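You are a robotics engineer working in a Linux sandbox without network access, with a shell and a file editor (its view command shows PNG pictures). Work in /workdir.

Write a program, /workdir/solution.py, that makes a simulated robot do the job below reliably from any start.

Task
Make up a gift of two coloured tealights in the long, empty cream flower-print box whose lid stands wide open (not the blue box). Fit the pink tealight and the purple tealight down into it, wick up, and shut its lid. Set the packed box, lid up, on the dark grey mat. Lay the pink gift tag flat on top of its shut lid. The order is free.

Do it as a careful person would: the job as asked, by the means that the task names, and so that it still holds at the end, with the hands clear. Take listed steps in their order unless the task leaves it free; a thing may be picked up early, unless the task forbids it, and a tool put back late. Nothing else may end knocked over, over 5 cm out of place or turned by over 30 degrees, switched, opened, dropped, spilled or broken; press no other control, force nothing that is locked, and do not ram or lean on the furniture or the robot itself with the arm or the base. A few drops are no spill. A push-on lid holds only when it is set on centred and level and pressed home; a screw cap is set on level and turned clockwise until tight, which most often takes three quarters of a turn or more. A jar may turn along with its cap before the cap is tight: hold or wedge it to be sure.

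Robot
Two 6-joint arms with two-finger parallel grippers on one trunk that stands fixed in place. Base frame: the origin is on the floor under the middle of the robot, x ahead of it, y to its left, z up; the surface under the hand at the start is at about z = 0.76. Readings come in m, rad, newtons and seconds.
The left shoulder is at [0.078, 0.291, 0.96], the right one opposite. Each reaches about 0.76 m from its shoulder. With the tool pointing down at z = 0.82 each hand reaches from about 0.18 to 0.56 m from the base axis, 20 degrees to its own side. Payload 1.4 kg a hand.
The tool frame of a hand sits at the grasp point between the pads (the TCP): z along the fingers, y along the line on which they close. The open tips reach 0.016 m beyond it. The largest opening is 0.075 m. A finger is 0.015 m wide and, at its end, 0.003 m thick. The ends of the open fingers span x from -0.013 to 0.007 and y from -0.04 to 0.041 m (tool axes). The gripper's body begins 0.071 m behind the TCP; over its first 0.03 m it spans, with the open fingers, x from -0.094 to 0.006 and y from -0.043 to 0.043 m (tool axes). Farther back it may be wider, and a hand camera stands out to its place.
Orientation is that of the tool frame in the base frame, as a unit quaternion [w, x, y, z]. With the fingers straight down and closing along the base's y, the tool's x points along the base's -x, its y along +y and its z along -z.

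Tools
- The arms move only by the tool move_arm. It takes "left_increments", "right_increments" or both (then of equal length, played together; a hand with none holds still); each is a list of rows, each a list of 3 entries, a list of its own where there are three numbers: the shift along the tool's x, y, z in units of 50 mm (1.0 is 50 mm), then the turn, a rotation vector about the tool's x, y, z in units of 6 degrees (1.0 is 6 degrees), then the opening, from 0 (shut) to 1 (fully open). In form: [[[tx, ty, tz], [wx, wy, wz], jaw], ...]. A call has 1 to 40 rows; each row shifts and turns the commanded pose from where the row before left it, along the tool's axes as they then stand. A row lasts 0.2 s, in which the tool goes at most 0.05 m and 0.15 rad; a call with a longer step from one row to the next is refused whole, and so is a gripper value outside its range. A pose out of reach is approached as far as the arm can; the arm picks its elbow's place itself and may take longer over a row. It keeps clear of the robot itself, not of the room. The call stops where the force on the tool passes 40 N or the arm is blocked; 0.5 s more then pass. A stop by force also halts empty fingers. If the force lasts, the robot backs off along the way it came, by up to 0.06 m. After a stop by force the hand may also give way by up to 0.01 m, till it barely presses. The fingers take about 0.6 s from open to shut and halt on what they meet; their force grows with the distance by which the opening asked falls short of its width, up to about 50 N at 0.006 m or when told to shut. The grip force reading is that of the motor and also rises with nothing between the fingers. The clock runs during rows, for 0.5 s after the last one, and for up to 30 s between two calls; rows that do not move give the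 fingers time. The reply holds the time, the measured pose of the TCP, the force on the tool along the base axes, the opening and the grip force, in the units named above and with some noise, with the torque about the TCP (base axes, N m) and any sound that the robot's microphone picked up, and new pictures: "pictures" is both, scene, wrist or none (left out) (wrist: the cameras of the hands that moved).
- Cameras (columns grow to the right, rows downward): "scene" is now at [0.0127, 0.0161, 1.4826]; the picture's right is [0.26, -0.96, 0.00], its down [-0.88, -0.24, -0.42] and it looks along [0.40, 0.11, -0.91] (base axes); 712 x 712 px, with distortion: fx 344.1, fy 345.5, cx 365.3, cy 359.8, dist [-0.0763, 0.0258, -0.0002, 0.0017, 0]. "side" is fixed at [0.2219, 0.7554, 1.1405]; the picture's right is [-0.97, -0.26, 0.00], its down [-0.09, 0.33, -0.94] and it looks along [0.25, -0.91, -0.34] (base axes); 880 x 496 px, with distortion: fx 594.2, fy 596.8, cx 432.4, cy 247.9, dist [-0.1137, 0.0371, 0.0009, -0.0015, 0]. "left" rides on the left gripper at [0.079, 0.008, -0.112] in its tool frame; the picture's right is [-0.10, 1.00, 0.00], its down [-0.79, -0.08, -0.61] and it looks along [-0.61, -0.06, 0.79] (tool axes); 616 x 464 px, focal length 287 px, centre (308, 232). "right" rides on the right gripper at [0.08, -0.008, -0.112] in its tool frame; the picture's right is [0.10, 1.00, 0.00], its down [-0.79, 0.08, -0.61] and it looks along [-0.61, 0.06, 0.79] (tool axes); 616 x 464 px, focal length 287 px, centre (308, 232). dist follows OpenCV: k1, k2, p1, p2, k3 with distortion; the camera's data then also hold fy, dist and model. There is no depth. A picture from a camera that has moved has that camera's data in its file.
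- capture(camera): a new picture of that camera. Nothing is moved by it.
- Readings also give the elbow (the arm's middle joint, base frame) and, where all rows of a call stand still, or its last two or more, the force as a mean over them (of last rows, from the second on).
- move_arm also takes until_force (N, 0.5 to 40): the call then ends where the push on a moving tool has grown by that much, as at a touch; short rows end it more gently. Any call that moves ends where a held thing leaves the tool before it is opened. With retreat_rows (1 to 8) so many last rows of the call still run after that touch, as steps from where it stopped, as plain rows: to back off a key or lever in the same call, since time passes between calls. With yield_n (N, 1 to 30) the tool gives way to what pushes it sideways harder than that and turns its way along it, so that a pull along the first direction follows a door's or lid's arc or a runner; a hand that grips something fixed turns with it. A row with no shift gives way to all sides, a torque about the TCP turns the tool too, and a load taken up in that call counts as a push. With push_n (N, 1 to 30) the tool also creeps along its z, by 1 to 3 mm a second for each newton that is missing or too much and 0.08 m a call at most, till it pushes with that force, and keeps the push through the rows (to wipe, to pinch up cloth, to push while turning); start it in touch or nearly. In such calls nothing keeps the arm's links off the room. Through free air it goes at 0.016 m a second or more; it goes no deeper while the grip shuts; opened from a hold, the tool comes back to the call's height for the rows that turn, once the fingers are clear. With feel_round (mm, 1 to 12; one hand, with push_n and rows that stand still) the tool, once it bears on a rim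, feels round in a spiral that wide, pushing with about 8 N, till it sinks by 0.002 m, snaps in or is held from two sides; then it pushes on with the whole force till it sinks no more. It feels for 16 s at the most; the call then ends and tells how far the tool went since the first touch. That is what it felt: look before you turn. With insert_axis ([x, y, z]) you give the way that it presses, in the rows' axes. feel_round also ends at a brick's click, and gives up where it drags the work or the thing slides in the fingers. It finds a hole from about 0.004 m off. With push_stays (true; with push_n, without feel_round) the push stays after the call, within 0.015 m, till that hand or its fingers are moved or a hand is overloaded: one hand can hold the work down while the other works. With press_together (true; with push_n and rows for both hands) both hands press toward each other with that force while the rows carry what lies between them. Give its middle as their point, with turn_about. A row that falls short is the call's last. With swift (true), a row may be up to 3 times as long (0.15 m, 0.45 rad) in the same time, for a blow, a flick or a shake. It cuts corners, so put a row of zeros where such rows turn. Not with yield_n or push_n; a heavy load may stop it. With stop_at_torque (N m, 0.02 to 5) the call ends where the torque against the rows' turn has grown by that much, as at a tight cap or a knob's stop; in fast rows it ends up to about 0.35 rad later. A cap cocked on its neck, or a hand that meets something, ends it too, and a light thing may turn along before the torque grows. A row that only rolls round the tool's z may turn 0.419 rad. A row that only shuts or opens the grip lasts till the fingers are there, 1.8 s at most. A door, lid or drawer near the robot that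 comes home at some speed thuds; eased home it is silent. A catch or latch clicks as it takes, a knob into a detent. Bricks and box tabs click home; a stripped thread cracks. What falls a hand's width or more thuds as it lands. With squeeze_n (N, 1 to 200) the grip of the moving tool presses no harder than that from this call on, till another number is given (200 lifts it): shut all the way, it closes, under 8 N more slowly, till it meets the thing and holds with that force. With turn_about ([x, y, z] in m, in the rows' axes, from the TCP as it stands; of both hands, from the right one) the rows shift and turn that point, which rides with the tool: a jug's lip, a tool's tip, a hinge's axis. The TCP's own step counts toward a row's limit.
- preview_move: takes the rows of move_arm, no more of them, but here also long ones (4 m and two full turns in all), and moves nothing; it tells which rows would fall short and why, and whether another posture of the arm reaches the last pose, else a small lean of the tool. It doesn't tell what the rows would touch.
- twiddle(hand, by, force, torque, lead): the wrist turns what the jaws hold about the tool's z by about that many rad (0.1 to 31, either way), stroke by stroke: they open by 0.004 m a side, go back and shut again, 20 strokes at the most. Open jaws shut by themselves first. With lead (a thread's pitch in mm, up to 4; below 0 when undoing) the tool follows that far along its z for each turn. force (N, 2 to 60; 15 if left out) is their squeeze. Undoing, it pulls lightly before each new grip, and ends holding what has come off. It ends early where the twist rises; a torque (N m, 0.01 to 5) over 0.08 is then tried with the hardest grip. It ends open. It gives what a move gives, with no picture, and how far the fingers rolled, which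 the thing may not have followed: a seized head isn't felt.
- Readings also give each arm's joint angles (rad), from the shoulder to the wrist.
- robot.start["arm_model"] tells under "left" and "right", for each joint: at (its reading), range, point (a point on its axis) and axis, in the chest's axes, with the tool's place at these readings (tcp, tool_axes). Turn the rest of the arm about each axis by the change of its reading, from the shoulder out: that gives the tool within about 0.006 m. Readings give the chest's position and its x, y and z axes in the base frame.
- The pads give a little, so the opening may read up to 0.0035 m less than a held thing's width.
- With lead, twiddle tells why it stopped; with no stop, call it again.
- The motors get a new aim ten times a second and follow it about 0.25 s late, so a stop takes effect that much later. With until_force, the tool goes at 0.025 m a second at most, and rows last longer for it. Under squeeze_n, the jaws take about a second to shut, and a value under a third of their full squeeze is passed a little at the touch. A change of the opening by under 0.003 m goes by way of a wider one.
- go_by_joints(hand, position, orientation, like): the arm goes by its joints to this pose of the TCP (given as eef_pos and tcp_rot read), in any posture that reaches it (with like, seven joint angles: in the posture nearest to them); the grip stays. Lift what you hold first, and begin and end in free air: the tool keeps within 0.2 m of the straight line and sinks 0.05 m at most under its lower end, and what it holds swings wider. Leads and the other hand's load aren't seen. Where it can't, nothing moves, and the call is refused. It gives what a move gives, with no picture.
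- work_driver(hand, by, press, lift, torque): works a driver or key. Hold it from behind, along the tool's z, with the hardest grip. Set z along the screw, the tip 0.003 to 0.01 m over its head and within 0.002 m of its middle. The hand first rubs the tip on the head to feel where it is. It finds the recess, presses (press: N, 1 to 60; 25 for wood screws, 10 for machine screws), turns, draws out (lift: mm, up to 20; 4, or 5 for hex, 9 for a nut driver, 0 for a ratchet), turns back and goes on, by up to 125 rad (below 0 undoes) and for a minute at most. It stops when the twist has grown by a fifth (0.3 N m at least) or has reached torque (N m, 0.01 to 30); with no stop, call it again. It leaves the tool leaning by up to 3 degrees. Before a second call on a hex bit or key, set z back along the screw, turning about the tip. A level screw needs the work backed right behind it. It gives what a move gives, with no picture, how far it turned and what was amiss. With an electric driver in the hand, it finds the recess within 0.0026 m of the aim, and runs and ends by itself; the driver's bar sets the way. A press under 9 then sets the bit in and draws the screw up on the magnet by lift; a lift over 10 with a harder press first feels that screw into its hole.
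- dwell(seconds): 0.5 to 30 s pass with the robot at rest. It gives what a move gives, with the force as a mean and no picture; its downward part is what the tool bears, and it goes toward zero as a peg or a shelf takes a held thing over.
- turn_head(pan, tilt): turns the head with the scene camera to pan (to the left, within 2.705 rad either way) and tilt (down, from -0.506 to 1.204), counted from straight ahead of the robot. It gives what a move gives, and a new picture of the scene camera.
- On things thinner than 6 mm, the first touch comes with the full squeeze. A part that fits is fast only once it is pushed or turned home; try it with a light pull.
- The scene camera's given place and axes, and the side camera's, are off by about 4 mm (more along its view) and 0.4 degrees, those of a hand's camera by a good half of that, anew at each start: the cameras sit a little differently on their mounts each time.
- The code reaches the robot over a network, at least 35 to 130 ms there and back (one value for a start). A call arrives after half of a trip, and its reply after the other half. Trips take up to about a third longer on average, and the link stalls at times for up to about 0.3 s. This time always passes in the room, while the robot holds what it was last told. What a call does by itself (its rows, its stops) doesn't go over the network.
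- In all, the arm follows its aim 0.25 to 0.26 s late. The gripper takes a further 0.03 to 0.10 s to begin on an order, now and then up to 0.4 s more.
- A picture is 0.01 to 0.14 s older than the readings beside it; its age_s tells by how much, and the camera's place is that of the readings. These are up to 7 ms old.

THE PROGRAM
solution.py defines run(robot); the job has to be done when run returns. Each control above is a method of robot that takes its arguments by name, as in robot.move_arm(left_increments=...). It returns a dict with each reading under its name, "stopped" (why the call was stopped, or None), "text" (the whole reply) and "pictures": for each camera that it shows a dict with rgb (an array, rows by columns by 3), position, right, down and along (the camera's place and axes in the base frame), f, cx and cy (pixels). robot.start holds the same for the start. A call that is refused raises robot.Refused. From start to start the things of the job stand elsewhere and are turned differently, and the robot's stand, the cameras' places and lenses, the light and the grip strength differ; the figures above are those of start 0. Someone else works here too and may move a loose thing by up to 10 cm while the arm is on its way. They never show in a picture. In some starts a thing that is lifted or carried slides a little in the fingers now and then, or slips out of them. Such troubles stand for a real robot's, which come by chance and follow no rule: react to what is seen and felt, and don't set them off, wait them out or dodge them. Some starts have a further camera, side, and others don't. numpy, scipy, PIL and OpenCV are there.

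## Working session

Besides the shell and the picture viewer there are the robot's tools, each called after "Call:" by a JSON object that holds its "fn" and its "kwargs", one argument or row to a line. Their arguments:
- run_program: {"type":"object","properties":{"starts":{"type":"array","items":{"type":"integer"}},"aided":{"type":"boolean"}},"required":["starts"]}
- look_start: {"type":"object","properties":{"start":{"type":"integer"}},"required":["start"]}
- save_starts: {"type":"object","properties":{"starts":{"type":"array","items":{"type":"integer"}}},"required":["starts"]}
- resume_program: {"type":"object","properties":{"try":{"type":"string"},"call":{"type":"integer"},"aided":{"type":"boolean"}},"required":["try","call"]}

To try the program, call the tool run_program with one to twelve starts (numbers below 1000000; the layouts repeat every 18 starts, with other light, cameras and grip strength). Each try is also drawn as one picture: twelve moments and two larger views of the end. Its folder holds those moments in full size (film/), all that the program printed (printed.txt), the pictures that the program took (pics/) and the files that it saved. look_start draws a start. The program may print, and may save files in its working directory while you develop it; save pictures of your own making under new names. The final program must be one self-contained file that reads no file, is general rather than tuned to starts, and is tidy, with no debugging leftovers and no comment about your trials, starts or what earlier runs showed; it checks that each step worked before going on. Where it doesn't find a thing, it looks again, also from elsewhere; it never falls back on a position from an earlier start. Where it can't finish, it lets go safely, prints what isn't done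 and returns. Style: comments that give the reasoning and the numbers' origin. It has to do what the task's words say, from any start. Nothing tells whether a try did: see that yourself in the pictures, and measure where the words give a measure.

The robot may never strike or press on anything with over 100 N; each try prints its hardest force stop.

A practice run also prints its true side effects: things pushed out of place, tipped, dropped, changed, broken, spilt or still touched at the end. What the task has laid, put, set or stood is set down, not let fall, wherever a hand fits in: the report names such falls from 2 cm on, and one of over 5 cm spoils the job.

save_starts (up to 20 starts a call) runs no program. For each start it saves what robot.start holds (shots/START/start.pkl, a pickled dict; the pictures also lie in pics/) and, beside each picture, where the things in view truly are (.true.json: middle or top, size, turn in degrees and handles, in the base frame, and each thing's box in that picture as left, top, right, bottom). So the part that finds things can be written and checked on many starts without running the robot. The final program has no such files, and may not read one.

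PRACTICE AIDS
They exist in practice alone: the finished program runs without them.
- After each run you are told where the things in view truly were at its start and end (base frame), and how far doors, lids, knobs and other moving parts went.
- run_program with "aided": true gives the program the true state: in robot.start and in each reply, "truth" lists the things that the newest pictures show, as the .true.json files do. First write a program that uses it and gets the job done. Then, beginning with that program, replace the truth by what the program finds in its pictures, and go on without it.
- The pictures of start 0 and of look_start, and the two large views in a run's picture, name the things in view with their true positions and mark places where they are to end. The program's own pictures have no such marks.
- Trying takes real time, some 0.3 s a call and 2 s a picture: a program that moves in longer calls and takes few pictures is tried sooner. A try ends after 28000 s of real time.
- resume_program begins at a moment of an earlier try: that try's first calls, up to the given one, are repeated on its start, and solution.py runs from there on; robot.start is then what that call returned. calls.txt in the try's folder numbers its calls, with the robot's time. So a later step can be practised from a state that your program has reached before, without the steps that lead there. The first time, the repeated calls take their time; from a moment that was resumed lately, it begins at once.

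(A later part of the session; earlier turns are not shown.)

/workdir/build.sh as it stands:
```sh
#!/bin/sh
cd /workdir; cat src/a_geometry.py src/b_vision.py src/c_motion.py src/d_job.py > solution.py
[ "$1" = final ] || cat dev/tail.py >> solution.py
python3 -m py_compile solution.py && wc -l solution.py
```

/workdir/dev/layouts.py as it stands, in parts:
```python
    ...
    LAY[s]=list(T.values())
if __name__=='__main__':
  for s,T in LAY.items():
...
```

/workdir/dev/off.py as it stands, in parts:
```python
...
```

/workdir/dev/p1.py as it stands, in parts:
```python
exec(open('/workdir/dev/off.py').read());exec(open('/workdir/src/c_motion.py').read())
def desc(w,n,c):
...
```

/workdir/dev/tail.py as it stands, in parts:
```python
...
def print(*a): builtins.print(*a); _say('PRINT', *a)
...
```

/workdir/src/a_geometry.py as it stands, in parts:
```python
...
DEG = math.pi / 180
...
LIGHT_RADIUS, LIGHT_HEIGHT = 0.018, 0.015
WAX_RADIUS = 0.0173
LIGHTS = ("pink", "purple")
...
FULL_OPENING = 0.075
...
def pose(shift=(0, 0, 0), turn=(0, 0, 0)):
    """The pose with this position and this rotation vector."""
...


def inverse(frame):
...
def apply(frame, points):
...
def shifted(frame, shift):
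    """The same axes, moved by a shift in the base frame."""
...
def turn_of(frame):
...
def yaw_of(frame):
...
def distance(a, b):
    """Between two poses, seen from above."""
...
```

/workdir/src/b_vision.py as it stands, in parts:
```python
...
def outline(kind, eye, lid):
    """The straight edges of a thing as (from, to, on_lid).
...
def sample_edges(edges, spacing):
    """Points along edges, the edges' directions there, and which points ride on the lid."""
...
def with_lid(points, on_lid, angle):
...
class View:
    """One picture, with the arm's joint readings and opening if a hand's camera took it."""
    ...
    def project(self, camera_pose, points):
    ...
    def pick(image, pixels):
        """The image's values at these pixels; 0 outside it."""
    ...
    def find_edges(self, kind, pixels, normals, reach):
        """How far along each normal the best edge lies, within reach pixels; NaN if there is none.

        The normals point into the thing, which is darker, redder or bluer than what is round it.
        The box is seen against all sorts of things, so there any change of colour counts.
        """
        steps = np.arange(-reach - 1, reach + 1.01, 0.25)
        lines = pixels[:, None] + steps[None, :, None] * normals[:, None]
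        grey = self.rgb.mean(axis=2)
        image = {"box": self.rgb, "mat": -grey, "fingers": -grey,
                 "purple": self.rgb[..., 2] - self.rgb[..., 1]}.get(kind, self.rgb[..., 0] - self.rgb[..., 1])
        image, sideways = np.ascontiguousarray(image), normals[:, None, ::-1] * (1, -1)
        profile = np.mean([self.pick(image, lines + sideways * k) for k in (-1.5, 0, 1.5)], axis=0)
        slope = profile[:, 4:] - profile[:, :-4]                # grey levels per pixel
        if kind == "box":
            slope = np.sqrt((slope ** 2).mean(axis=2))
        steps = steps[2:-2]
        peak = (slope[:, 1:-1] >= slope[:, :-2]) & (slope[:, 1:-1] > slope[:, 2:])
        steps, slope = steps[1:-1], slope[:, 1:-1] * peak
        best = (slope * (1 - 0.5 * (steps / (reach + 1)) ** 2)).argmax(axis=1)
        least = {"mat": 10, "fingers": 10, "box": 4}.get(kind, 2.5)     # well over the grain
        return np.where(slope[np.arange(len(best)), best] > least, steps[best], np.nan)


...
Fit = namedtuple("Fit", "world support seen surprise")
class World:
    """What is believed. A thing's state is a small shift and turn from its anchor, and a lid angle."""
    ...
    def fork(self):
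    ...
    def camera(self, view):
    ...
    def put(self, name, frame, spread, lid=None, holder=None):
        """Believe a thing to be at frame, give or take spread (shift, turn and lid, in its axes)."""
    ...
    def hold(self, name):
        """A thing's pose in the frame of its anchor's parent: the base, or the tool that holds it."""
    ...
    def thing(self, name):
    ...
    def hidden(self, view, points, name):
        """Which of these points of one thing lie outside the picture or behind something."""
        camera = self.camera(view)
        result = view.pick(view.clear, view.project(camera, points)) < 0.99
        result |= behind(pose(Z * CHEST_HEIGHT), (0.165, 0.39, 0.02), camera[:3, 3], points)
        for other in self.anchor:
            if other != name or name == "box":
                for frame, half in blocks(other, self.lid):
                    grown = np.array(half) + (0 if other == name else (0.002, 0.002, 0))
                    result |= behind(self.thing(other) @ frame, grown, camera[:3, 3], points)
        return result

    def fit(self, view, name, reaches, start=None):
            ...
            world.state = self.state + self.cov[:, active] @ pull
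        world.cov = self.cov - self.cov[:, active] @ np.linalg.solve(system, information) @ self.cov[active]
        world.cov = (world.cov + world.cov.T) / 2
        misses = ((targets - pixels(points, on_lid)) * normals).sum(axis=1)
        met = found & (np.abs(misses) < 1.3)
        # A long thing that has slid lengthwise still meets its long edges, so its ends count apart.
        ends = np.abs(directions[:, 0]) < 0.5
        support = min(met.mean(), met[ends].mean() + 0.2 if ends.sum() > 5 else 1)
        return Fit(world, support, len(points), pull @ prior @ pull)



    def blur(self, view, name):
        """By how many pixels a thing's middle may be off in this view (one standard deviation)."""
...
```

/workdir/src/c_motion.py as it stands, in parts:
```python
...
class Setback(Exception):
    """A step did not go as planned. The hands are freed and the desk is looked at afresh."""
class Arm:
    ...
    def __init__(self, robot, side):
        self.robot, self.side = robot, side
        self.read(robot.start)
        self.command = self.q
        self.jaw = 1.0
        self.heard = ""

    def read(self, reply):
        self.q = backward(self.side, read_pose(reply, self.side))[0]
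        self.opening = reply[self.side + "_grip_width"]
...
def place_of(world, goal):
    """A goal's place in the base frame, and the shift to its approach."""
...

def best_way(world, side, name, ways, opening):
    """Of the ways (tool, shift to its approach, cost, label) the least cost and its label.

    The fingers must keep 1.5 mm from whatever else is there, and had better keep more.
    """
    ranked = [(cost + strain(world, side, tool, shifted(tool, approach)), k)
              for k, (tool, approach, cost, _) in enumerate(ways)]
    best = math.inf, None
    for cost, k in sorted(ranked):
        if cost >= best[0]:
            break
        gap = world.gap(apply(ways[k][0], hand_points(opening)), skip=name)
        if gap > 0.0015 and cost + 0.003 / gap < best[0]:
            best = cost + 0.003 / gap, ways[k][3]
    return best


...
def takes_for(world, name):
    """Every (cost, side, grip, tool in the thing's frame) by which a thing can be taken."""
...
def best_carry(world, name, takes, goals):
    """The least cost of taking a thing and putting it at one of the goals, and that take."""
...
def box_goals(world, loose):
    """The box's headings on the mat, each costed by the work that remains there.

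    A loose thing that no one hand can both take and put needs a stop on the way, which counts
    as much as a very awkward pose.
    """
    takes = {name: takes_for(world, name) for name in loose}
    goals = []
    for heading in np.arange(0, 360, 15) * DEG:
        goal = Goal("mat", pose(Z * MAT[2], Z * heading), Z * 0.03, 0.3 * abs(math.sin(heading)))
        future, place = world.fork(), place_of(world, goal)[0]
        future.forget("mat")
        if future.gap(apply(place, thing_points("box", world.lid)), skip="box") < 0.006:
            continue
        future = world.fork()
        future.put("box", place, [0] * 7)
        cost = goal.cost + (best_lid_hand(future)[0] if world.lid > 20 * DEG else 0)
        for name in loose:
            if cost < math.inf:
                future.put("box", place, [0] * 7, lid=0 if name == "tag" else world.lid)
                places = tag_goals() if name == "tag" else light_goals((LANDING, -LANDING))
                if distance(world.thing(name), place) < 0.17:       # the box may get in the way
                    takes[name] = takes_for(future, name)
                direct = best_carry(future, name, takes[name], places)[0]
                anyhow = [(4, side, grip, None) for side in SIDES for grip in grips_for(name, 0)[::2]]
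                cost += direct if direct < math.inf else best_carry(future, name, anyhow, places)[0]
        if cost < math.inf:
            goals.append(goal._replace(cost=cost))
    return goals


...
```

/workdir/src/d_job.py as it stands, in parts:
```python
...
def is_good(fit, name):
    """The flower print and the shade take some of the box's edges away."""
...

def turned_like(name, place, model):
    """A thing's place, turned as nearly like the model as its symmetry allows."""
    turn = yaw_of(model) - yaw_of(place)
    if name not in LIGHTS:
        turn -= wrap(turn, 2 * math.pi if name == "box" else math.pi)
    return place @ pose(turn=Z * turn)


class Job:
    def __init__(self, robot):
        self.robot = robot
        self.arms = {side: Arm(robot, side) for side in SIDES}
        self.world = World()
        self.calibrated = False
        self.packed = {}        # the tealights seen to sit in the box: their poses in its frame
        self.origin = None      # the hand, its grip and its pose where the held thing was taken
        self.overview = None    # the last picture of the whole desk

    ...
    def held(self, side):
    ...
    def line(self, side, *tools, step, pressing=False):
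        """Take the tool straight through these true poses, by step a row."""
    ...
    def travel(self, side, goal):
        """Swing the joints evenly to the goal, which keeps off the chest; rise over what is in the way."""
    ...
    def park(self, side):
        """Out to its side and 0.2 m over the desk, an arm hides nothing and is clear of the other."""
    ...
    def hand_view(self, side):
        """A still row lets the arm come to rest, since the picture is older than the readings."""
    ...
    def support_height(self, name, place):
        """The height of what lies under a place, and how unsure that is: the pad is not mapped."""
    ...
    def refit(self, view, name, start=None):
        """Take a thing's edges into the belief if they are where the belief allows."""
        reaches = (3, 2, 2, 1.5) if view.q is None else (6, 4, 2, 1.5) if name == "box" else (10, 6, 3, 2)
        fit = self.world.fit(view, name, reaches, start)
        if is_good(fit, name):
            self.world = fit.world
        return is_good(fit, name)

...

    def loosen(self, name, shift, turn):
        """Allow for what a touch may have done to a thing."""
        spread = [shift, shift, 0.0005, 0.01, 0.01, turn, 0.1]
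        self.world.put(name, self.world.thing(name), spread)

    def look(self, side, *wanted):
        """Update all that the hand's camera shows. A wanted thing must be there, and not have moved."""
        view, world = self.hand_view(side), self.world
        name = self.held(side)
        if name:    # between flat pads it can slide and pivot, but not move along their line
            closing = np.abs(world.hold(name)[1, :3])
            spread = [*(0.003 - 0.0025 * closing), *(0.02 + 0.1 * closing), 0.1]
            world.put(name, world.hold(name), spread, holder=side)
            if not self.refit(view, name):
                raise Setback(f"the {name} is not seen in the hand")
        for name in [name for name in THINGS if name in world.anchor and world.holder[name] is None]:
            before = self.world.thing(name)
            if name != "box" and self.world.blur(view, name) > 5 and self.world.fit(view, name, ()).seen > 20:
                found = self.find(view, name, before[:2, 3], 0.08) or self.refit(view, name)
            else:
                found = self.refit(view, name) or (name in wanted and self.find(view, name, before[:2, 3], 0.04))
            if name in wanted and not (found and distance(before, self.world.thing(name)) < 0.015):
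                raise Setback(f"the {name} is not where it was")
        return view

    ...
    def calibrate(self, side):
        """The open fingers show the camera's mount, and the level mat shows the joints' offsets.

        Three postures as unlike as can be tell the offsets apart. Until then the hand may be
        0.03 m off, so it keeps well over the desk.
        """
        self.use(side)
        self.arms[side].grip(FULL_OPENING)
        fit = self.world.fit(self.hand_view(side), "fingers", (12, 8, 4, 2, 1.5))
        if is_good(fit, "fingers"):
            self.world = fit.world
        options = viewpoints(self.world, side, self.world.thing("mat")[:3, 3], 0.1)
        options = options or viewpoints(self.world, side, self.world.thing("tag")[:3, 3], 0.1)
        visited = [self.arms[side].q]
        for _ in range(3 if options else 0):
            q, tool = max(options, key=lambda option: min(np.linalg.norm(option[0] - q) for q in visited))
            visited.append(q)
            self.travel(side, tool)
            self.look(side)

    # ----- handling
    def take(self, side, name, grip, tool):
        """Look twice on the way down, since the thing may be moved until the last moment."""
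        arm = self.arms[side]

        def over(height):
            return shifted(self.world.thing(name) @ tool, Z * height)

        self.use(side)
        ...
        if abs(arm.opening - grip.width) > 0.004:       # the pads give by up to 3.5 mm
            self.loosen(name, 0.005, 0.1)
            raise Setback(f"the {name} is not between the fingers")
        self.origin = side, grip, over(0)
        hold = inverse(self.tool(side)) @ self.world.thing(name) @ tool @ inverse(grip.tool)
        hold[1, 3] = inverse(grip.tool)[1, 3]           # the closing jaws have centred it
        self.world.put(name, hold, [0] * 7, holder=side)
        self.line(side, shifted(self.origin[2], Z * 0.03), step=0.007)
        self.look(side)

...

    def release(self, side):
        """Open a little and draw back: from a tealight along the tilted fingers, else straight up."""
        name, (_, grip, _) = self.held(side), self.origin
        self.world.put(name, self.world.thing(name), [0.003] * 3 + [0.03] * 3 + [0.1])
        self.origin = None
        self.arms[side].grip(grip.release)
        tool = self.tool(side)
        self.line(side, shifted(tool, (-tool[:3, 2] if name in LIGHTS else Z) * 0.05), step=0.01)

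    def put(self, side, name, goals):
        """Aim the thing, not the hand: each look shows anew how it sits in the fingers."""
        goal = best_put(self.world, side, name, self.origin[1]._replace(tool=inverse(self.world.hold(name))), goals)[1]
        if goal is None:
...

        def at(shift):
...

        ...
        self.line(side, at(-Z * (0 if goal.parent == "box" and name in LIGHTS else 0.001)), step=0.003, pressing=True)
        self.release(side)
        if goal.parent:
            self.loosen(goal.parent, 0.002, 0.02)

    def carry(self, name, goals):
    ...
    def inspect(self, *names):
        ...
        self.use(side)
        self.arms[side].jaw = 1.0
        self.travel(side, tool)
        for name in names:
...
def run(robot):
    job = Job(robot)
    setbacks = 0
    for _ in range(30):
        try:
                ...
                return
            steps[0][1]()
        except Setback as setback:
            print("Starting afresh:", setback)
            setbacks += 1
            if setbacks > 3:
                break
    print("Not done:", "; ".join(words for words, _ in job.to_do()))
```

View /workdir/v/m.png

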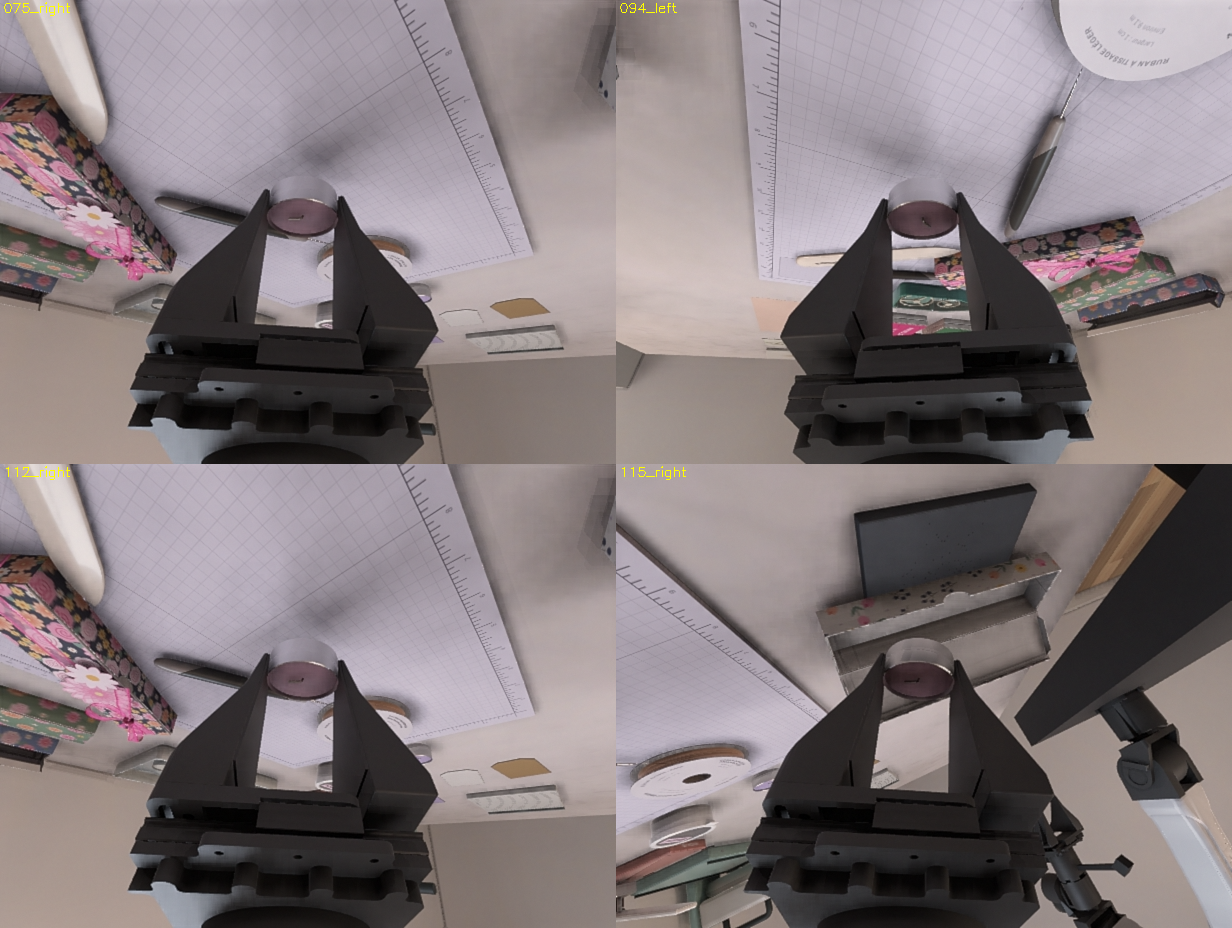

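```bash
cd /workdir && python3 - <<'EOF'
import re
def sub(path, old, new, count=1):
    s = open(path).read()
    assert s.count(old) >= 1, (path, old)
    open(path, 'w').write(s.replace(old, new, count))
b, c, d = 'src/b_vision.py', 'src/c_motion.py', 'src/d_job.py'
sub(b, '''        camera = self.camera(view)
        result = view.pick(view.clear, view.project(camera, points)) < 0.99
''', '''        camera = self.camera(view)
        if name in LIGHTS and self.holder[name] == view.camera:
            return np.zeros(len(points), bool)      # it lies between the pads, as does the camera
        result = view.pick(view.clear, view.project(camera, points)) < 0.99
''')
sub(b, '''        return Fit(world, support, len(points), pull @ prior @ pull)



''', '''        return Fit(world, support, len(points), pull @ prior @ pull)

''')
sub(c, '''def best_way(world, side, name, ways, opening):
    """Of the ways (tool, shift to its approach, cost, label) the least cost and its label.

    The fingers must keep 1.5 mm from whatever else is there, and had better keep more.
    """''', '''def best_way(world, side, name, ways, opening):
    """Of the ways (tool, shift to its approach, cost, label) the least cost and its label.

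    The fingers had better keep well off whatever else is there. A plan must leave them 1.5 mm,
    of which the real hold may use up 1 mm.
    """
    least_gap = 0.0005 if world.holder[name] else 0.0015''')
sub(c, 'if gap > 0.0015 and cost', 'if gap > least_gap and cost')
sub(c, '''    takes = {name: takes_for(world, name) for name in loose}
    goals = []''', '''    free_takes = {name: takes_for(world, name) for name in loose}
    goals = []''')
sub(c, '''                if distance(world.thing(name), place) < 0.17:       # the box may get in the way
                    takes[name] = takes_for(future, name)
                direct = best_carry(future, name, takes[name], places)[0]''', '''                crowded = distance(world.thing(name), place) < 0.17     # the box may be in the way
                takes = takes_for(future, name) if crowded else free_takes[name]
                direct = best_carry(future, name, takes, places)[0]''')

sub(d, '''        self.origin = None      # the hand, its grip and its pose where the held thing was taken
''', '''        self.grip = None        # by which the held thing was taken
        self.origin = None      # where it lay
''')
sub(d, '''        reaches = (3, 2, 2, 1.5) if view.q is None else (6, 4, 2, 1.5) if name == "box" else (10, 6, 3, 2)
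        fit = self.world.fit(view, name, reaches, start)
''', '''        fit = self.world.fit(view, name, reaches_for(view, name), start)
''')
sub(d, '''def turned_like(''', '''def reaches_for(view, name):
    """Near things are farther off in the picture; the box's many edges lie close together."""
    if view.q is None:
        return 3, 2, 2, 1.5
    return {"box": (6, 4, 2, 1.5), "fingers": (12, 8, 4, 2, 1.5)}.get(name, (10, 6, 3, 2))


def turned_like(''')
sub(d, '''    def loosen(self, name, shift, turn):
        """Allow for what a touch may have done to a thing."""
        spread = [shift, shift, 0.0005, 0.01, 0.01, turn, 0.1]
        self.world.put(name, self.world.thing(name), spread)
''', '''    def loosen(self, name, shift, foot=None):
        """Allow for what a touch may have done to a thing, which still lies level on its support."""
        place = self.world.thing(name)
        place = pose((*place[:2, 3], place[2, 3] if foot is None else foot), Z * yaw_of(place))
        self.world.put(name, place, [shift, shift, 0.0007, 0.005, 0.005, shift / 0.08, 0.1])
''')
sub(d, '''        self.arms[side].grip(FULL_OPENING)
        fit = self.world.fit(self.hand_view(side), "fingers", (12, 8, 4, 2, 1.5))
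        if is_good(fit, "fingers"):
            self.world = fit.world
        options''', '''        self.arms[side].jaw = 1.0
        options''')
sub(d, '''        visited = [self.arms[side].q]
        for _ in range(3 if options else 0):
            q, tool = max(options, key=lambda option: min(np.linalg.norm(option[0] - q) for q in visited))
            visited.append(q)
            self.travel(side, tool)
            self.look(side)
''', '''        visited, views = [self.arms[side].q], []
        for _ in range(3 if options else 0):
            q, tool = max(options, key=lambda option: min(np.linalg.norm(option[0] - q) for q in visited))
            visited.append(q)
            self.travel(side, tool)
            views.append(self.look(side))
        # The dark fingers show best where the mat is not behind them.
        for view in sorted(views, key=lambda view: -self.world.fit(view, "fingers", reaches_for(view, "fingers")).support)[:1]:
            self.refit(view, "fingers")
''')
sub(d, '''            self.loosen(name, 0.005, 0.1)
            raise Setback(f"the {name} is not between the fingers")
        self.origin = side, grip, over(0)
''', '''            self.loosen(name, 0.005)
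            raise Setback(f"the {name} is not between the fingers")
        self.grip, self.origin, lifted = grip, self.world.thing(name), over(0.034)
''')
sub(d, '''        self.line(side, shifted(self.origin[2], Z * 0.03), step=0.007)
''', '''        self.line(side, lifted, step=0.007)
''')
sub(d, '''    def release(self, side):
        """Open a little and draw back: from a tealight along the tilted fingers, else straight up."""
        name, (_, grip, _) = self.held(side), self.origin
        self.world.put(name, self.world.thing(name), [0.003] * 3 + [0.03] * 3 + [0.1])
        self.origin = None
        self.arms[side].grip(grip.release)
''', '''    def release(self, side, foot):
        """Open a little and draw back: from a tealight along the tilted fingers, else straight up."""
        name = self.held(side)
        self.loosen(name, 0.003, foot)
        self.arms[side].grip(self.grip.release)
''')
sub(d, 'self.origin[1]._replace(', 'self.grip._replace(')
sub(d, '''        self.release(side)
        if goal.parent:
            self.loosen(goal.parent, 0.002, 0.02)
''', '''        self.release(side, place_of(self.world, goal)[0][2, 3])
        if goal.parent:
            self.loosen(goal.parent, 0.002)
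''')
sub(d, '''            name = self.held(side)
            if name:
                _, grip, tool = self.origin
                if abs(arm.opening - grip.width) < 0.004:
                    self.travel(side, shifted(tool, Z * 0.03))
                    self.line(side, tool, step=0.005, pressing=True)
                self.release(side)
            elif arm.jaw == 0:
                arm.grip(arm.opening + 0.012)
''', '''            name = self.held(side)
            if name and self.is_held(side):
                tool = self.origin @ inverse(self.world.hold(name))
                self.travel(side, shifted(tool, Z * 0.03))
                self.line(side, shifted(tool, -Z * 0.001), step=0.004, pressing=True)
                self.release(side, self.origin[2, 3])
            elif name:      # it has slipped out and lies somewhere below
                self.loosen(name, 0.02, self.support_height(name, self.world.thing(name))[0])
            if arm.jaw == 0:
                arm.grip(arm.opening + 0.012)

    def is_held(self, side):
        arm = self.arms[side]
        arm.grip(0)
        return not arm.lost and abs(arm.opening - self.grip.width) < 0.004
''')
sub(c, '''        self.heard = ""

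''', '''        self.heard = ""
        self.lost = False

''')
sub(d, '''    setbacks = 0
    for _ in range(30):''', '''    setbacks = 0
    for _ in range(30):''')
sub(d, '''            steps[0][1]()
        except Setback as setback:
            print("Starting afresh:", setback)
            setbacks += 1
            if setbacks > 3:
                break
''', '''            steps[0][1]()
            setbacks = 0
        except (Setback, robot.Refused) as setback:
            print("Looking afresh:", setback)
            setbacks += 1
            if setbacks > 3:
                break
    for step in (job.free_hands, lambda: job.park("left"), lambda: job.park("right")):
        try:
            step()
        except (Setback, robot.Refused) as setback:
            print("While letting go:", setback)
''')
EOF
./build.sh
```

```text
1483 solution.py
```

Call:
{"fn": "run_program", "kwargs": {
  "starts": [4],
  "aided": true
}}

```text
start 4: the program ran to its end; ended at 321 s after 116 calls; force stops 0; side effects: none; picture: runs/019_start4/film.png
truly, at the start (base frame, m): tealight middle [0.469, -0.071, 0.772], turned -54.0 degrees; flowered gift box top [0.485, 0.055, 0.766], turned 99.0 degrees; tealight middle [0.549, 0.249, 0.767], turned -168.0 degrees; flowered gift box lid middle [0.455, 0.05, 0.805], turned to 120.2 degrees (shut 0.0, open 135.0); flowered gift box middle [0.485, 0.055, 0.774], turned 99.0 degrees; piercing mat top [0.31, 0.044, 0.769], turned 77.0 degrees; chipboard tag middle [0.246, -0.11, 0.761], turned 150.0 degrees; piercing mat middle [0.31, 0.044, 0.764], turned 80.0 degrees; peach paper sheet middle [0.495, -0.4, 0.76], its own corners [[0.417, -0.298, 0.761], [0.425, -0.508, 0.76], [0.573, -0.502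, 0.76], [0.565, -0.292, 0.76]], 100% lying open; ribbon middle [0.55, 0.137, 0.771], its own corners [[0.52, 0.152, 0.776], [0.52, 0.152, 0.767], [0.531, 0.107, 0.767], [0.53, 0.107, 0.776]], 13% lying open; peach ribbon spool middle [0.552, 0.137, 0.771], turned -90.0 degrees; powdered tag middle [0.455, -0.625, 0.761], turned -85.0 degrees; chipboard tag middle [0.465, 0.4, 0.761], turned -82.0 degrees; grid pad middle [0.57, 0.002, 0.762], turned -90.0 degrees; paper piercer middle [0.582, 0.034, 0.77], turned -64.0 degrees; rubber stamp middle [0.63, -0.44, 0.773], turned -80.0 degrees
truly, at the end (base frame, m): tealight middle [0.473, -0.063, 0.772], turned 126.0 degrees; flowered gift box top [0.312, 0.045, 0.77], turned -9.0 degrees; tealight middle [0.549, 0.249, 0.767], turned -168.0 degrees; flowered gift box lid middle [0.317, 0.075, 0.808], turned to 123.0 degrees (shut 0.0, open 135.0); flowered gift box middle [0.312, 0.045, 0.778], turned -9.0 degrees; piercing mat top [0.31, 0.044, 0.769], turned 77.0 degrees; chipboard tag middle [0.246, -0.11, 0.761], turned 150.0 degrees; powdered tag middle [0.455, -0.625, 0.761], turned -85.0 degrees; chipboard tag middle [0.465, 0.4, 0.761], turned -82.0 degrees; score board middle [0.5, 0.604, 0.767], turned -90.0 degrees; peach paper sheet middle [0.495, -0.4, 0.76], its own corners [[0.417, -0.298, 0.761], [0.425, -0.508, 0.76], [0.573, -0.502, 0.76], [0.565, -0.292, 0.76]], 100% lying open
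truly, parts that move: flowered gift box lid turns from 0 (shut) to 135 (open) degrees: 120.2 at the start, 120.2 to 123 on the way, 123 at the end
Looking afresh: the pink is not seen in the hand
Looking afresh: the pink is not seen in the hand
Looking afresh: the pink is not seen in the hand
Looking afresh: the pink is not seen in the hand
Not done: packing the pink tealight; packing the purple tealight; shutting the lid; laying the tag on the lid
```

```bash
cd /workdir && grep -n -B3 -A1 "PRINT" runs/019_start4/out.txt | cut -c1-200; ls runs/019_start4/pics | grep png | tail -22
```

```text
127-   51 grip (0,) -> 0.0351
128-   52 line r to [465.6 -70.8 820.3] err [-0.9 -1.1 -4.8] rot [-0.7  0.7 -0. ] f [-1.4, -0.3, -4.2] w 0.0351
129-      fit 53 right pink 0.56/32 s4 d [-2.6 -2.3  1.8] at [463.7 -71.5 796.1] tilt 5.0 truth-est [ 3.3  0.5 -2.1] tilt 1 BAD
130:PRINT Looking afresh: the pink is not seen in the hand
131-   54 grip (0,) -> 0.0351
--
171-      fit 72 right box 0.72/111 s1 d [-0.1 -0.  -0.2] at [309.2  47.3 768.7] tilt 0.2 yaw 170.5 lid 124 truth-est [ 2.8 -2.3  0.3] tilt 0
172-   73 line r to [327.1  39.7 824.9] err [ 0.3 -0.4  1.4] rot [-0.  -0.1  0. ] f [-0.8, -1.5, 1.1] w 0.0347
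173-      fit 74 right pink 0.53/32 s0 d [ 0.2  0.4 -0.2] at [339.1  41.4 804.4] tilt 28.0 truth-est [-1.1 -1.4 -9.4] tilt 28 BAD
174:PRINT Looking afresh: the pink is not seen in the hand
175-   75 grip (0,) -> 0.0347
--
209-== put right pink call 89
210-   90 line r to [284.9  26.5 838.8] err [ 0.6 -1.7 -0.1] rot [-0.1  0.  -0.6] f [6.4, 6.0, -1.7] w 0.0349
211-      fit 91 right pink 0.25/32 s1 d [0.3 1.3 0.6] at [276.6  30.7 821.1] tilt 27.8 truth-est [  6.4  -2.7 -10.1] tilt 28 BAD
212:PRINT Looking afresh: the pink is not seen in the hand
213-   92 grip (0,) -> 0.0349
--
249-== put right pink call 108
250-   109 line r to [285.3  28.9 839.2] err [ 1.2 -0.8 -0.9] rot [-0.2 -0.1 -0. ] f [3.6, 3.9, -0.9] w 0.035
251-      fit 110 right pink 0.31/32 s0 d [-0.3  0.3 -0.5] at [276.7  30.  819.4] tilt 27.5 truth-est [  7.3   0.  -13.4] tilt 28 BAD
252:PRINT Looking afresh: the pink is not seen in the hand
253-   111 grip (0,) -> 0.035
--
257-   114 grip (0.0465,) -> 0.0467
258-   115 line r to [450.3 -65.1 830.9] err [ 0.5 -0.9 -2.6] rot [ 0.1  0.2 -0.2] f [4.6, 1.9, -1.0] w 0.0467
259-   116 line r to [ 152.3 -553.7  976. ] err [-0.4  2.8  0.9] rot [ 0.2 -0.  -0. ] f [0.8, -4.1, 1.0] w 0.0467
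260:PRINT Not done: packing the pink tealight; packing the purple tealight; shutting the lid; laying the tag on the lid
261-END t=321 cpu=26
047_left.png
049_left.png
059_scene.png
062_right.png
064_right.png
071_right.png
080_scene.png
082_right.png
085_right.png
091_right.png
094_right.png
096_right.png
105_scene.png
107_right.png
109_right.png
114_right.png
116_right.png
125_scene.png
127_right.png
129_right.png
136_right.png
138_right.png
```

```bash
cd /workdir && cat > dev/ov.py <<'EOF'
# overlay of the belief on hand views of a run: ov.py run out kind calls...
exec(open('/workdir/dev/off.py').read())
import os
def load(run):
    L=pickle.load(open(run+'/worlds.pkl','rb'))
    P=sorted(p for p in glob.glob(run+'/pics/*.png') if ('_left' in p or '_right' in p) and '/000_' not in p)
    assert len(P)==len(L),(len(P),len(L))
    R={}
    for p,(n,cam,q,op,wd,packed,truth) in zip(P,L):
        R[n]=(p,cam,q,op,wd,packed,truth)
    return R
def get(R,n):
    p,cam,q,op,wd,packed,truth=R[n]
    pic=json.load(open(p[:-4]+'.json'));pic=pic.get('camera',pic) if isinstance(pic.get('camera'),dict) else pic
    pic['rgb']=cv2.imread(p)[...,::-1]
    w=World();w.__dict__.update(wd)
    return View(cam,pic,q,op),w,pic['rgb']
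def draw(view,w,rgb,names,centre,half=70,k=4):
    c=np.int32(view.project(w.camera(view),w.thing(centre)[:3,3]+Z*0.008))
    M=np.float32([[k,0,-k*(c[0]-half)+(k-1)/2],[0,k,-k*(c[1]-half)+(k-1)/2]])
    im=cv2.warpAffine(np.ascontiguousarray(rgb[...,::-1]),M,(2*half*k,2*half*k),flags=cv2.INTER_CUBIC)
    im=np.uint8(255*(im/255.)**0.75)
    for name in names:
        eye=apply(inverse(w.thing(name)),w.camera(view)[:3,3])
        p,d,l=sample_edges(outline(name,eye,w.lid),0.004)
        P=apply(w.thing(name),with_lid(p,l,w.lid));h=w.hidden(view,P,name)
        for (u,v),hh in zip(view.project(w.camera(view),P)@M[:,:2].T+M[:,2],h):
            cv2.circle(im,(int(round(u)),int(round(v))),1,(255,0,0) if hh else (0,255,0),-1)
    return im
if __name__=='__main__':
    R=load(sys.argv[1]);name=sys.argv[3];ims=[]
    half=int(os.environ.get('HALF',50));k=int(os.environ.get('K',3))
    for n in map(int,sys.argv[4:]):
        view,w,rgb=get(R,n);im=draw(view,w,rgb,[name],name,half,k);cv2.putText(im,str(n),(3,14),0,0.5,(0,255,255),1);ims.append(im)
    cols=int(os.environ.get('COLS',4))
    while len(ims)%cols: ims.append(ims[0]*0)
    cv2.imwrite(sys.argv[2],np.vstack([np.hstack(ims[i:i+cols]) for i in range(0,len(ims),cols)]))
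EOF
grep -n "fit .* right pink" runs/019_start4/out.txt | cut -c1-60; python3 dev/ov.py runs/019_start4 v/m.png pink 49 53 70 72 74 88 91 110
```

```text
42:      fit 13 right pink 1.00/32 s0 d [ 0.3 -0.1 -0.1] at 
52:      fit 18 right pink 1.00/32 s0 d [-0.3  0.1  0.1] at 
119:      fit 45 right pink 1.00/32 s1 d [-0.1  0.1  0.2] at
123:      fit 47 right pink 0.87/31 s2 d [-0. -0.  0.] at [4
129:      fit 53 right pink 0.56/32 s4 d [-2.6 -2.3  1.8] at
154:      fit 62 right pink 1.00/32 s0 d [-0.1  0.   0.2] at
158:      fit 64 right pink 0.90/31 s2 d [-0.2 -0.1  0.3] at
164:      fit 70 right pink 0.75/32 s1 d [-2.2 -2.   0.8] at
169:      fit 72 right pink 0.72/32 s1 d [ 0.4  1.4 -0.8] at
173:      fit 74 right pink 0.53/32 s0 d [ 0.2  0.4 -0.2] at
198:      fit 83 right pink 0.97/32 s0 d [-0.1  0.1  0.1] at
202:      fit 85 right pink 0.86/29 s1 d [-0.  -0.1  0. ] at
206:      fit 89 right pink 0.72/32 s2 d [-2.2 -2.2  0.6] at
211:      fit 91 right pink 0.25/32 s1 d [0.3 1.3 0.6] at [2
236:      fit 100 right pink 0.97/32 s1 d [ 0.5 -0.3 -0.3] a
240:      fit 102 right pink 0.75/28 s0 d [-0. -0. -0.] at [
246:      fit 108 right pink 0.84/32 s5 d [-3.6 -3.8  3.3] a
251:      fit 110 right pink 0.31/32 s0 d [-0.3  0.3 -0.5] aTraceback (most recent call last):
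  File "/workdir/dev/ov.py", line 34, in <module>
    view,w,rgb=get(R,n);im=draw(view,w,rgb,[name],name,half,k);cv2.putText(im,str(n),(3,14),0,0.5,(0,255,255),1);ims.append(im)
               ~~~^^^^^
  File "/workdir/dev/ov.py", line 13, in get
    p,cam,q,op,wd,packed,truth=R[n]
                               ~^^^
KeyError: 49
```

```bash
cd /workdir && python3 dev/ov.py runs/019_start4 v/m.png pink 47 53 70 72 74 102 91 110
```

```text
(no output)
```

View /workdir/v/m.png

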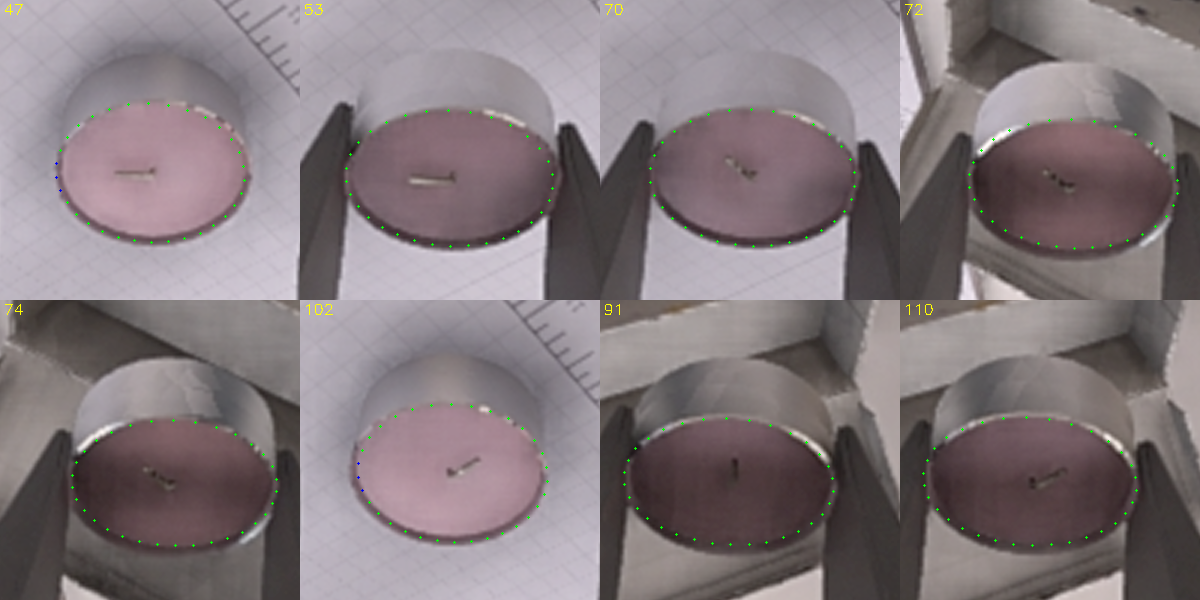

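```bash
cd /workdir && cat > dev/ov2.py <<'EOF'
exec(open('/workdir/dev/ov.py').read().split("if __name__")[0])
R=load(sys.argv[1]);name=sys.argv[3];ims=[]
for n in map(int,sys.argv[4:]):
    view,w,rgb=get(R,n)
    g=np.clip(((view.red if name=='pink' else view.blue)+0.05)/0.3,0,1)**(1/0.75)*255
    im=draw(view,w,np.uint8(np.dstack([g]*3)),[name],name,50,3);cv2.putText(im,str(n),(3,14),0,0.5,(0,255,255),1);ims.append(im)
cv2.imwrite(sys.argv[2],np.vstack([np.hstack(ims[i:i+4]) for i in range(0,len(ims),4)]))
EOF
python3 dev/ov2.py runs/019_start4 v/m.png pink 47 53 70 72 74 102 91 110
```

```text
(no output)
```

View /workdir/v/m.png

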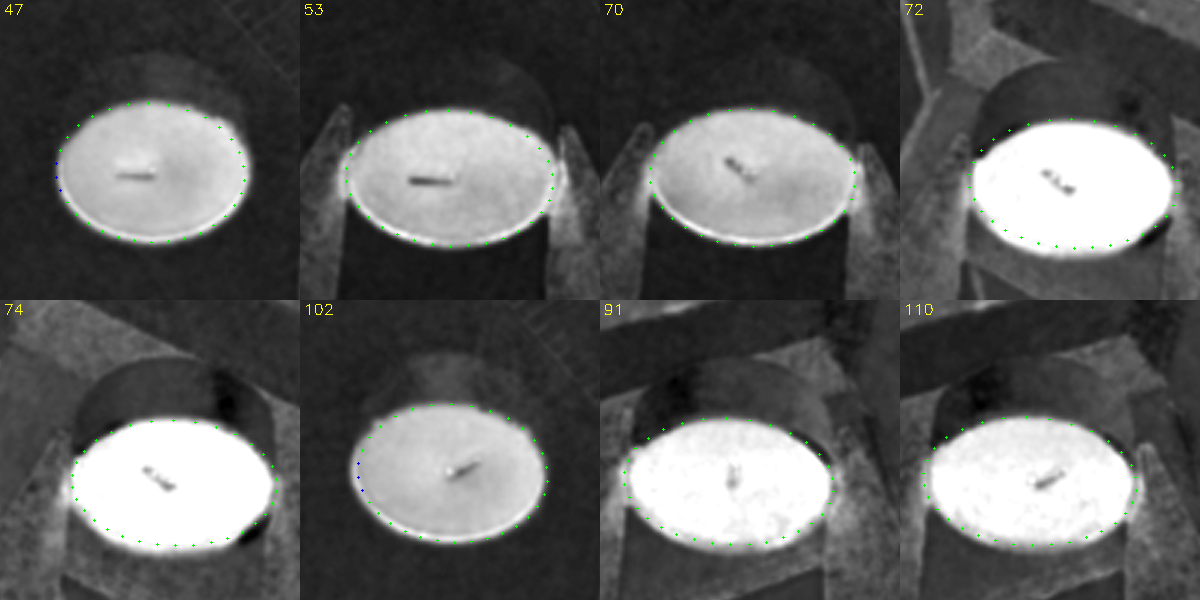

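```bash
cd /workdir && python3 - <<'EOF'
def sub(path, old, new, count=1):
    s = open(path).read()
    assert s.count(old) >= 1, (path, old)
    open(path, 'w').write(s.replace(old, new, count))
b='src/b_vision.py'
sub(b,'''        grey = self.rgb.mean(axis=2)
        image = {"box": self.rgb, "mat": -grey, "fingers": -grey,
                 "purple": self.rgb[..., 2] - self.rgb[..., 1]}.get(kind, self.rgb[..., 0] - self.rgb[..., 1])
''','''        # Each picture is scaled so that a slope of 1 a pixel is well over its grain.
        dark = self.rgb.mean(axis=2) / -10
        image = {"box": self.rgb / 4, "mat": dark, "fingers": dark, "purple": self.blue / 0.012,
                 "pink": self.red / 0.012, "tag": self.red / 0.012}[kind]
''')
sub(b,'''        slope = profile[:, 4:] - profile[:, :-4]                # grey levels per pixel
''','''        slope = profile[:, 4:] - profile[:, :-4]
''')
sub(b,'''        least = {"mat": 10, "fingers": 10, "box": 4}.get(kind, 2.5)     # well over the grain
        return np.where(slope[np.arange(len(best)), best] > least, steps[best], np.nan)''','''        return np.where(slope[np.arange(len(best)), best] > 1, steps[best], np.nan)''')
EOF
cat > dev/r1.py <<'EOF'
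exec(open('/workdir/dev/ov.py').read().split("if __name__")[0])
for run in sys.argv[1:]:
  R=load(run)
  for n in R:
    view,w,rgb=get(R,n)
    for name in LIGHTS:
        if name not in w.anchor or w.fit(view,name,()).seen<20: continue
        out=f"{n} {view.camera[0]} {name} {'H' if w.holder[name] else ' '} dist {np.linalg.norm(w.camera(view)[:3,3]-w.thing(name)[:3,3]):.2f}"
        for WAX_RADIUS in (0.0173,0.0176,0.0179):
            v=w.fork();p=w.thing(name)
            if w.holder[name]:
                closing=np.abs(w.hold(name)[1,:3]);v.put(name,w.hold(name),[*(0.003-0.0025*closing),*(0.02+0.1*closing),0.1],holder=view.camera)
            else:
                p=pose((*p[:2,3],0.765 if name=='pink' else 0.760));v.put(name,p,[0.01,0.01,0.01,0.1,0.1,0,0])
            f=v.fit(view,name,(10,6,3,2));t=f.world.thing(name)
            ray=t[:3,3]-w.camera(view)[:3,3];ray/=np.linalg.norm(ray)
            out+=f" | {f.support:.2f} depth {(t[:3,3]-p[:3,3])@ray*1000:5.1f} dz {(t[2,3]-p[2,3])*1000:4.1f} tilt {np.linalg.norm(turn_of(inverse(p)@t)[:2])/DEG:.1f}"
        print(out)
EOF
python3 dev/r1.py runs/019_start4
```

```text
5 l pink   dist 0.43 | 1.00 depth  -1.2 dz -1.1 tilt 2.0 | 1.00 depth   1.6 dz -2.6 tilt 1.7 | 1.00 depth   3.7 dz -3.7 tilt 1.8
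5 l purple   dist 0.59 | 1.00 depth   1.2 dz -3.9 tilt 0.9 | 1.00 depth   2.9 dz -4.8 tilt 1.1 | 1.00 depth   3.3 dz -4.9 tilt 1.5
10 l pink   dist 0.42 | 1.00 depth   2.9 dz -1.6 tilt 2.8 | 1.00 depth   4.1 dz -2.2 tilt 2.2 | 1.00 depth   6.9 dz -3.4 tilt 2.2
10 l purple   dist 0.44 | 0.86 depth  -1.6 dz  0.9 tilt 0.5 | 0.88 depth   0.6 dz  0.0 tilt 0.6 | 0.88 depth   1.3 dz -0.3 tilt 1.1
13 r pink   dist 0.42 | 0.94 depth  -3.0 dz -1.4 tilt 4.1 | 0.94 depth  -1.5 dz -2.2 tilt 4.4 | 0.94 depth   0.0 dz -2.9 tilt 4.3
13 r purple   dist 0.46 | 0.00 depth   0.0 dz  0.0 tilt 0.0 | 0.00 depth   0.0 dz  0.0 tilt 0.0 | 0.00 depth   0.0 dz  0.0 tilt 0.0
18 r pink   dist 0.36 | 0.94 depth  -5.1 dz  2.9 tilt 0.9 | 0.94 depth  -0.7 dz  0.2 tilt 0.8 | 0.94 depth   3.6 dz -2.4 tilt 0.5
22 l purple   dist 0.28 | 1.00 depth  -6.4 dz  3.7 tilt 0.7 | 1.00 depth  -1.6 dz  0.8 tilt 0.4 | 1.00 depth   1.8 dz -1.2 tilt 0.6
24 l purple   dist 0.26 | 0.92 depth   1.0 dz -0.9 tilt 0.5 | 0.96 depth   3.0 dz -2.0 tilt 0.2 | 0.96 depth   6.7 dz -4.0 tilt 0.4
30 l purple   dist 0.27 | 0.97 depth  -3.3 dz  2.0 tilt 0.6 | 0.97 depth   0.4 dz  0.0 tilt 0.4 | 0.97 depth   4.2 dz -2.1 tilt 0.6
33 l pink   dist 0.26 | 1.00 depth  -0.2 dz  2.7 tilt 0.7 | 1.00 depth   4.0 dz  0.4 tilt 0.7 | 1.00 depth   7.2 dz -1.5 tilt 1.0
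35 l pink   dist 0.25 | 1.00 depth  -0.9 dz -0.6 tilt 1.0 | 1.00 depth   2.4 dz -2.2 tilt 1.4 | 1.00 depth   5.6 dz -3.9 tilt 1.4
45 r pink   dist 0.20 | 1.00 depth  -2.7 dz  1.2 tilt 1.1 | 1.00 depth   0.3 dz -1.2 tilt 1.1 | 1.00 depth   3.4 dz -3.7 tilt 1.2
47 r pink   dist 0.17 | 1.00 depth  -1.9 dz  0.9 tilt 0.9 | 1.00 depth   0.8 dz -1.1 tilt 0.8 | 1.00 depth   3.8 dz -3.3 tilt 0.6
53 r pink H dist 0.15 | 0.91 depth  -1.0 dz  0.8 tilt 1.3 | 0.84 depth  -0.9 dz  0.5 tilt 1.6 | 0.81 depth  -0.9 dz  0.4 tilt 2.1
62 r pink   dist 0.20 | 1.00 depth  -4.2 dz  3.1 tilt 0.8 | 1.00 depth  -1.3 dz  0.6 tilt 0.8 | 1.00 depth   1.8 dz -1.9 tilt 1.1
64 r pink   dist 0.17 | 1.00 depth  -1.4 dz  0.7 tilt 0.2 | 1.00 depth   1.0 dz -1.0 tilt 0.3 | 1.00 depth   3.9 dz -3.2 tilt 0.4
70 r pink H dist 0.16 | 0.91 depth  -1.3 dz  0.7 tilt 1.4 | 0.84 depth  -0.1 dz -0.1 tilt 1.8 | 0.84 depth   1.3 dz -1.1 tilt 2.2
72 r pink H dist 0.15 | 0.97 depth   5.8 dz -1.9 tilt 4.3 | 0.91 depth   7.1 dz -2.7 tilt 3.8 | 0.88 depth   8.6 dz -3.5 tilt 3.4
74 r pink H dist 0.16 | 1.00 depth   4.1 dz -1.0 tilt 4.8 | 0.97 depth   5.7 dz -1.9 tilt 4.3 | 0.97 depth   7.5 dz -2.9 tilt 4.0
83 r pink   dist 0.20 | 0.97 depth  -3.4 dz  2.4 tilt 0.6 | 0.97 depth   0.1 dz -0.5 tilt 0.6 | 1.00 depth   2.9 dz -2.8 tilt 0.8
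85 r pink   dist 0.17 | 1.00 depth  -2.3 dz  1.0 tilt 1.7 | 1.00 depth   0.3 dz -0.9 tilt 1.7 | 1.00 depth   2.8 dz -2.8 tilt 1.8
89 r pink H dist 0.16 | 0.88 depth   0.4 dz -0.5 tilt 0.5 | 0.88 depth   2.0 dz -1.6 tilt 0.9 | 0.88 depth   3.1 dz -2.4 tilt 1.4
91 r pink H dist 0.15 | 0.91 depth   5.0 dz -1.5 tilt 4.1 | 0.91 depth   6.3 dz -2.3 tilt 3.5 | 0.88 depth   7.9 dz -3.1 tilt 3.3
100 r pink   dist 0.20 | 1.00 depth  -2.9 dz  1.9 tilt 0.8 | 1.00 depth   0.2 dz -0.6 tilt 0.8 | 1.00 depth   3.0 dz -3.0 tilt 1.0
102 r pink   dist 0.17 | 1.00 depth  -1.9 dz  0.9 tilt 0.8 | 1.00 depth   1.6 dz -1.6 tilt 0.5 | 1.00 depth   3.8 dz -3.2 tilt 0.6
108 r pink H dist 0.16 | 0.94 depth  -1.0 dz  0.7 tilt 0.5 | 0.91 depth   1.1 dz -0.7 tilt 0.7 | 0.91 depth   2.5 dz -1.6 tilt 1.2
110 r pink H dist 0.15 | 0.81 depth   5.5 dz -2.0 tilt 3.8 | 0.84 depth   5.9 dz -2.3 tilt 2.8 | 0.84 depth   4.6 dz -2.1 tilt 0.5
```

```bash
cd /workdir && cat > dev/ov3.py <<'EOF'
exec(open('/workdir/dev/ov.py').read().split("if __name__")[0])
R=load(sys.argv[1]);name=sys.argv[3];ims=[];ims2=[]
calls=list(map(int,sys.argv[4:]))
v0,w0,_=get(R,calls[0]);w0=w0.fit(v0,name,(10,6,3,2)).world
for n in calls:
    view,w,rgb=get(R,n)
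    g=np.clip(((view.red if name=='pink' else view.blue)+0.05)/0.45,0,1)**(1/0.75)*255
    im=draw(v0,w0,np.uint8(np.dstack([g]*3)),[name],name,50,4);cv2.putText(im,str(n),(3,14),0,0.5,(0,255,255),1);ims.append(im)
    ims2.append(draw(v0,w0,rgb,[name],name,50,4))
cv2.imwrite(sys.argv[2],np.vstack([np.hstack(ims),np.hstack(ims2)]))
EOF
sed -i 's/WAX_RADIUS = 0.0173/WAX_RADIUS = 0.0175/' src/a_geometry.py
python3 dev/ov3.py runs/019_start4 v/m.png pink 89 91; python3 dev/ov3.py runs/019_start4 v/m2.png pink 70 72;python3 -c "
import cv2,numpy as np
cv2.imwrite('v/m.png',np.hstack([cv2.imread('v/m.png'),cv2.imread('v/m2.png')]))"
```

```text
(no output)
```

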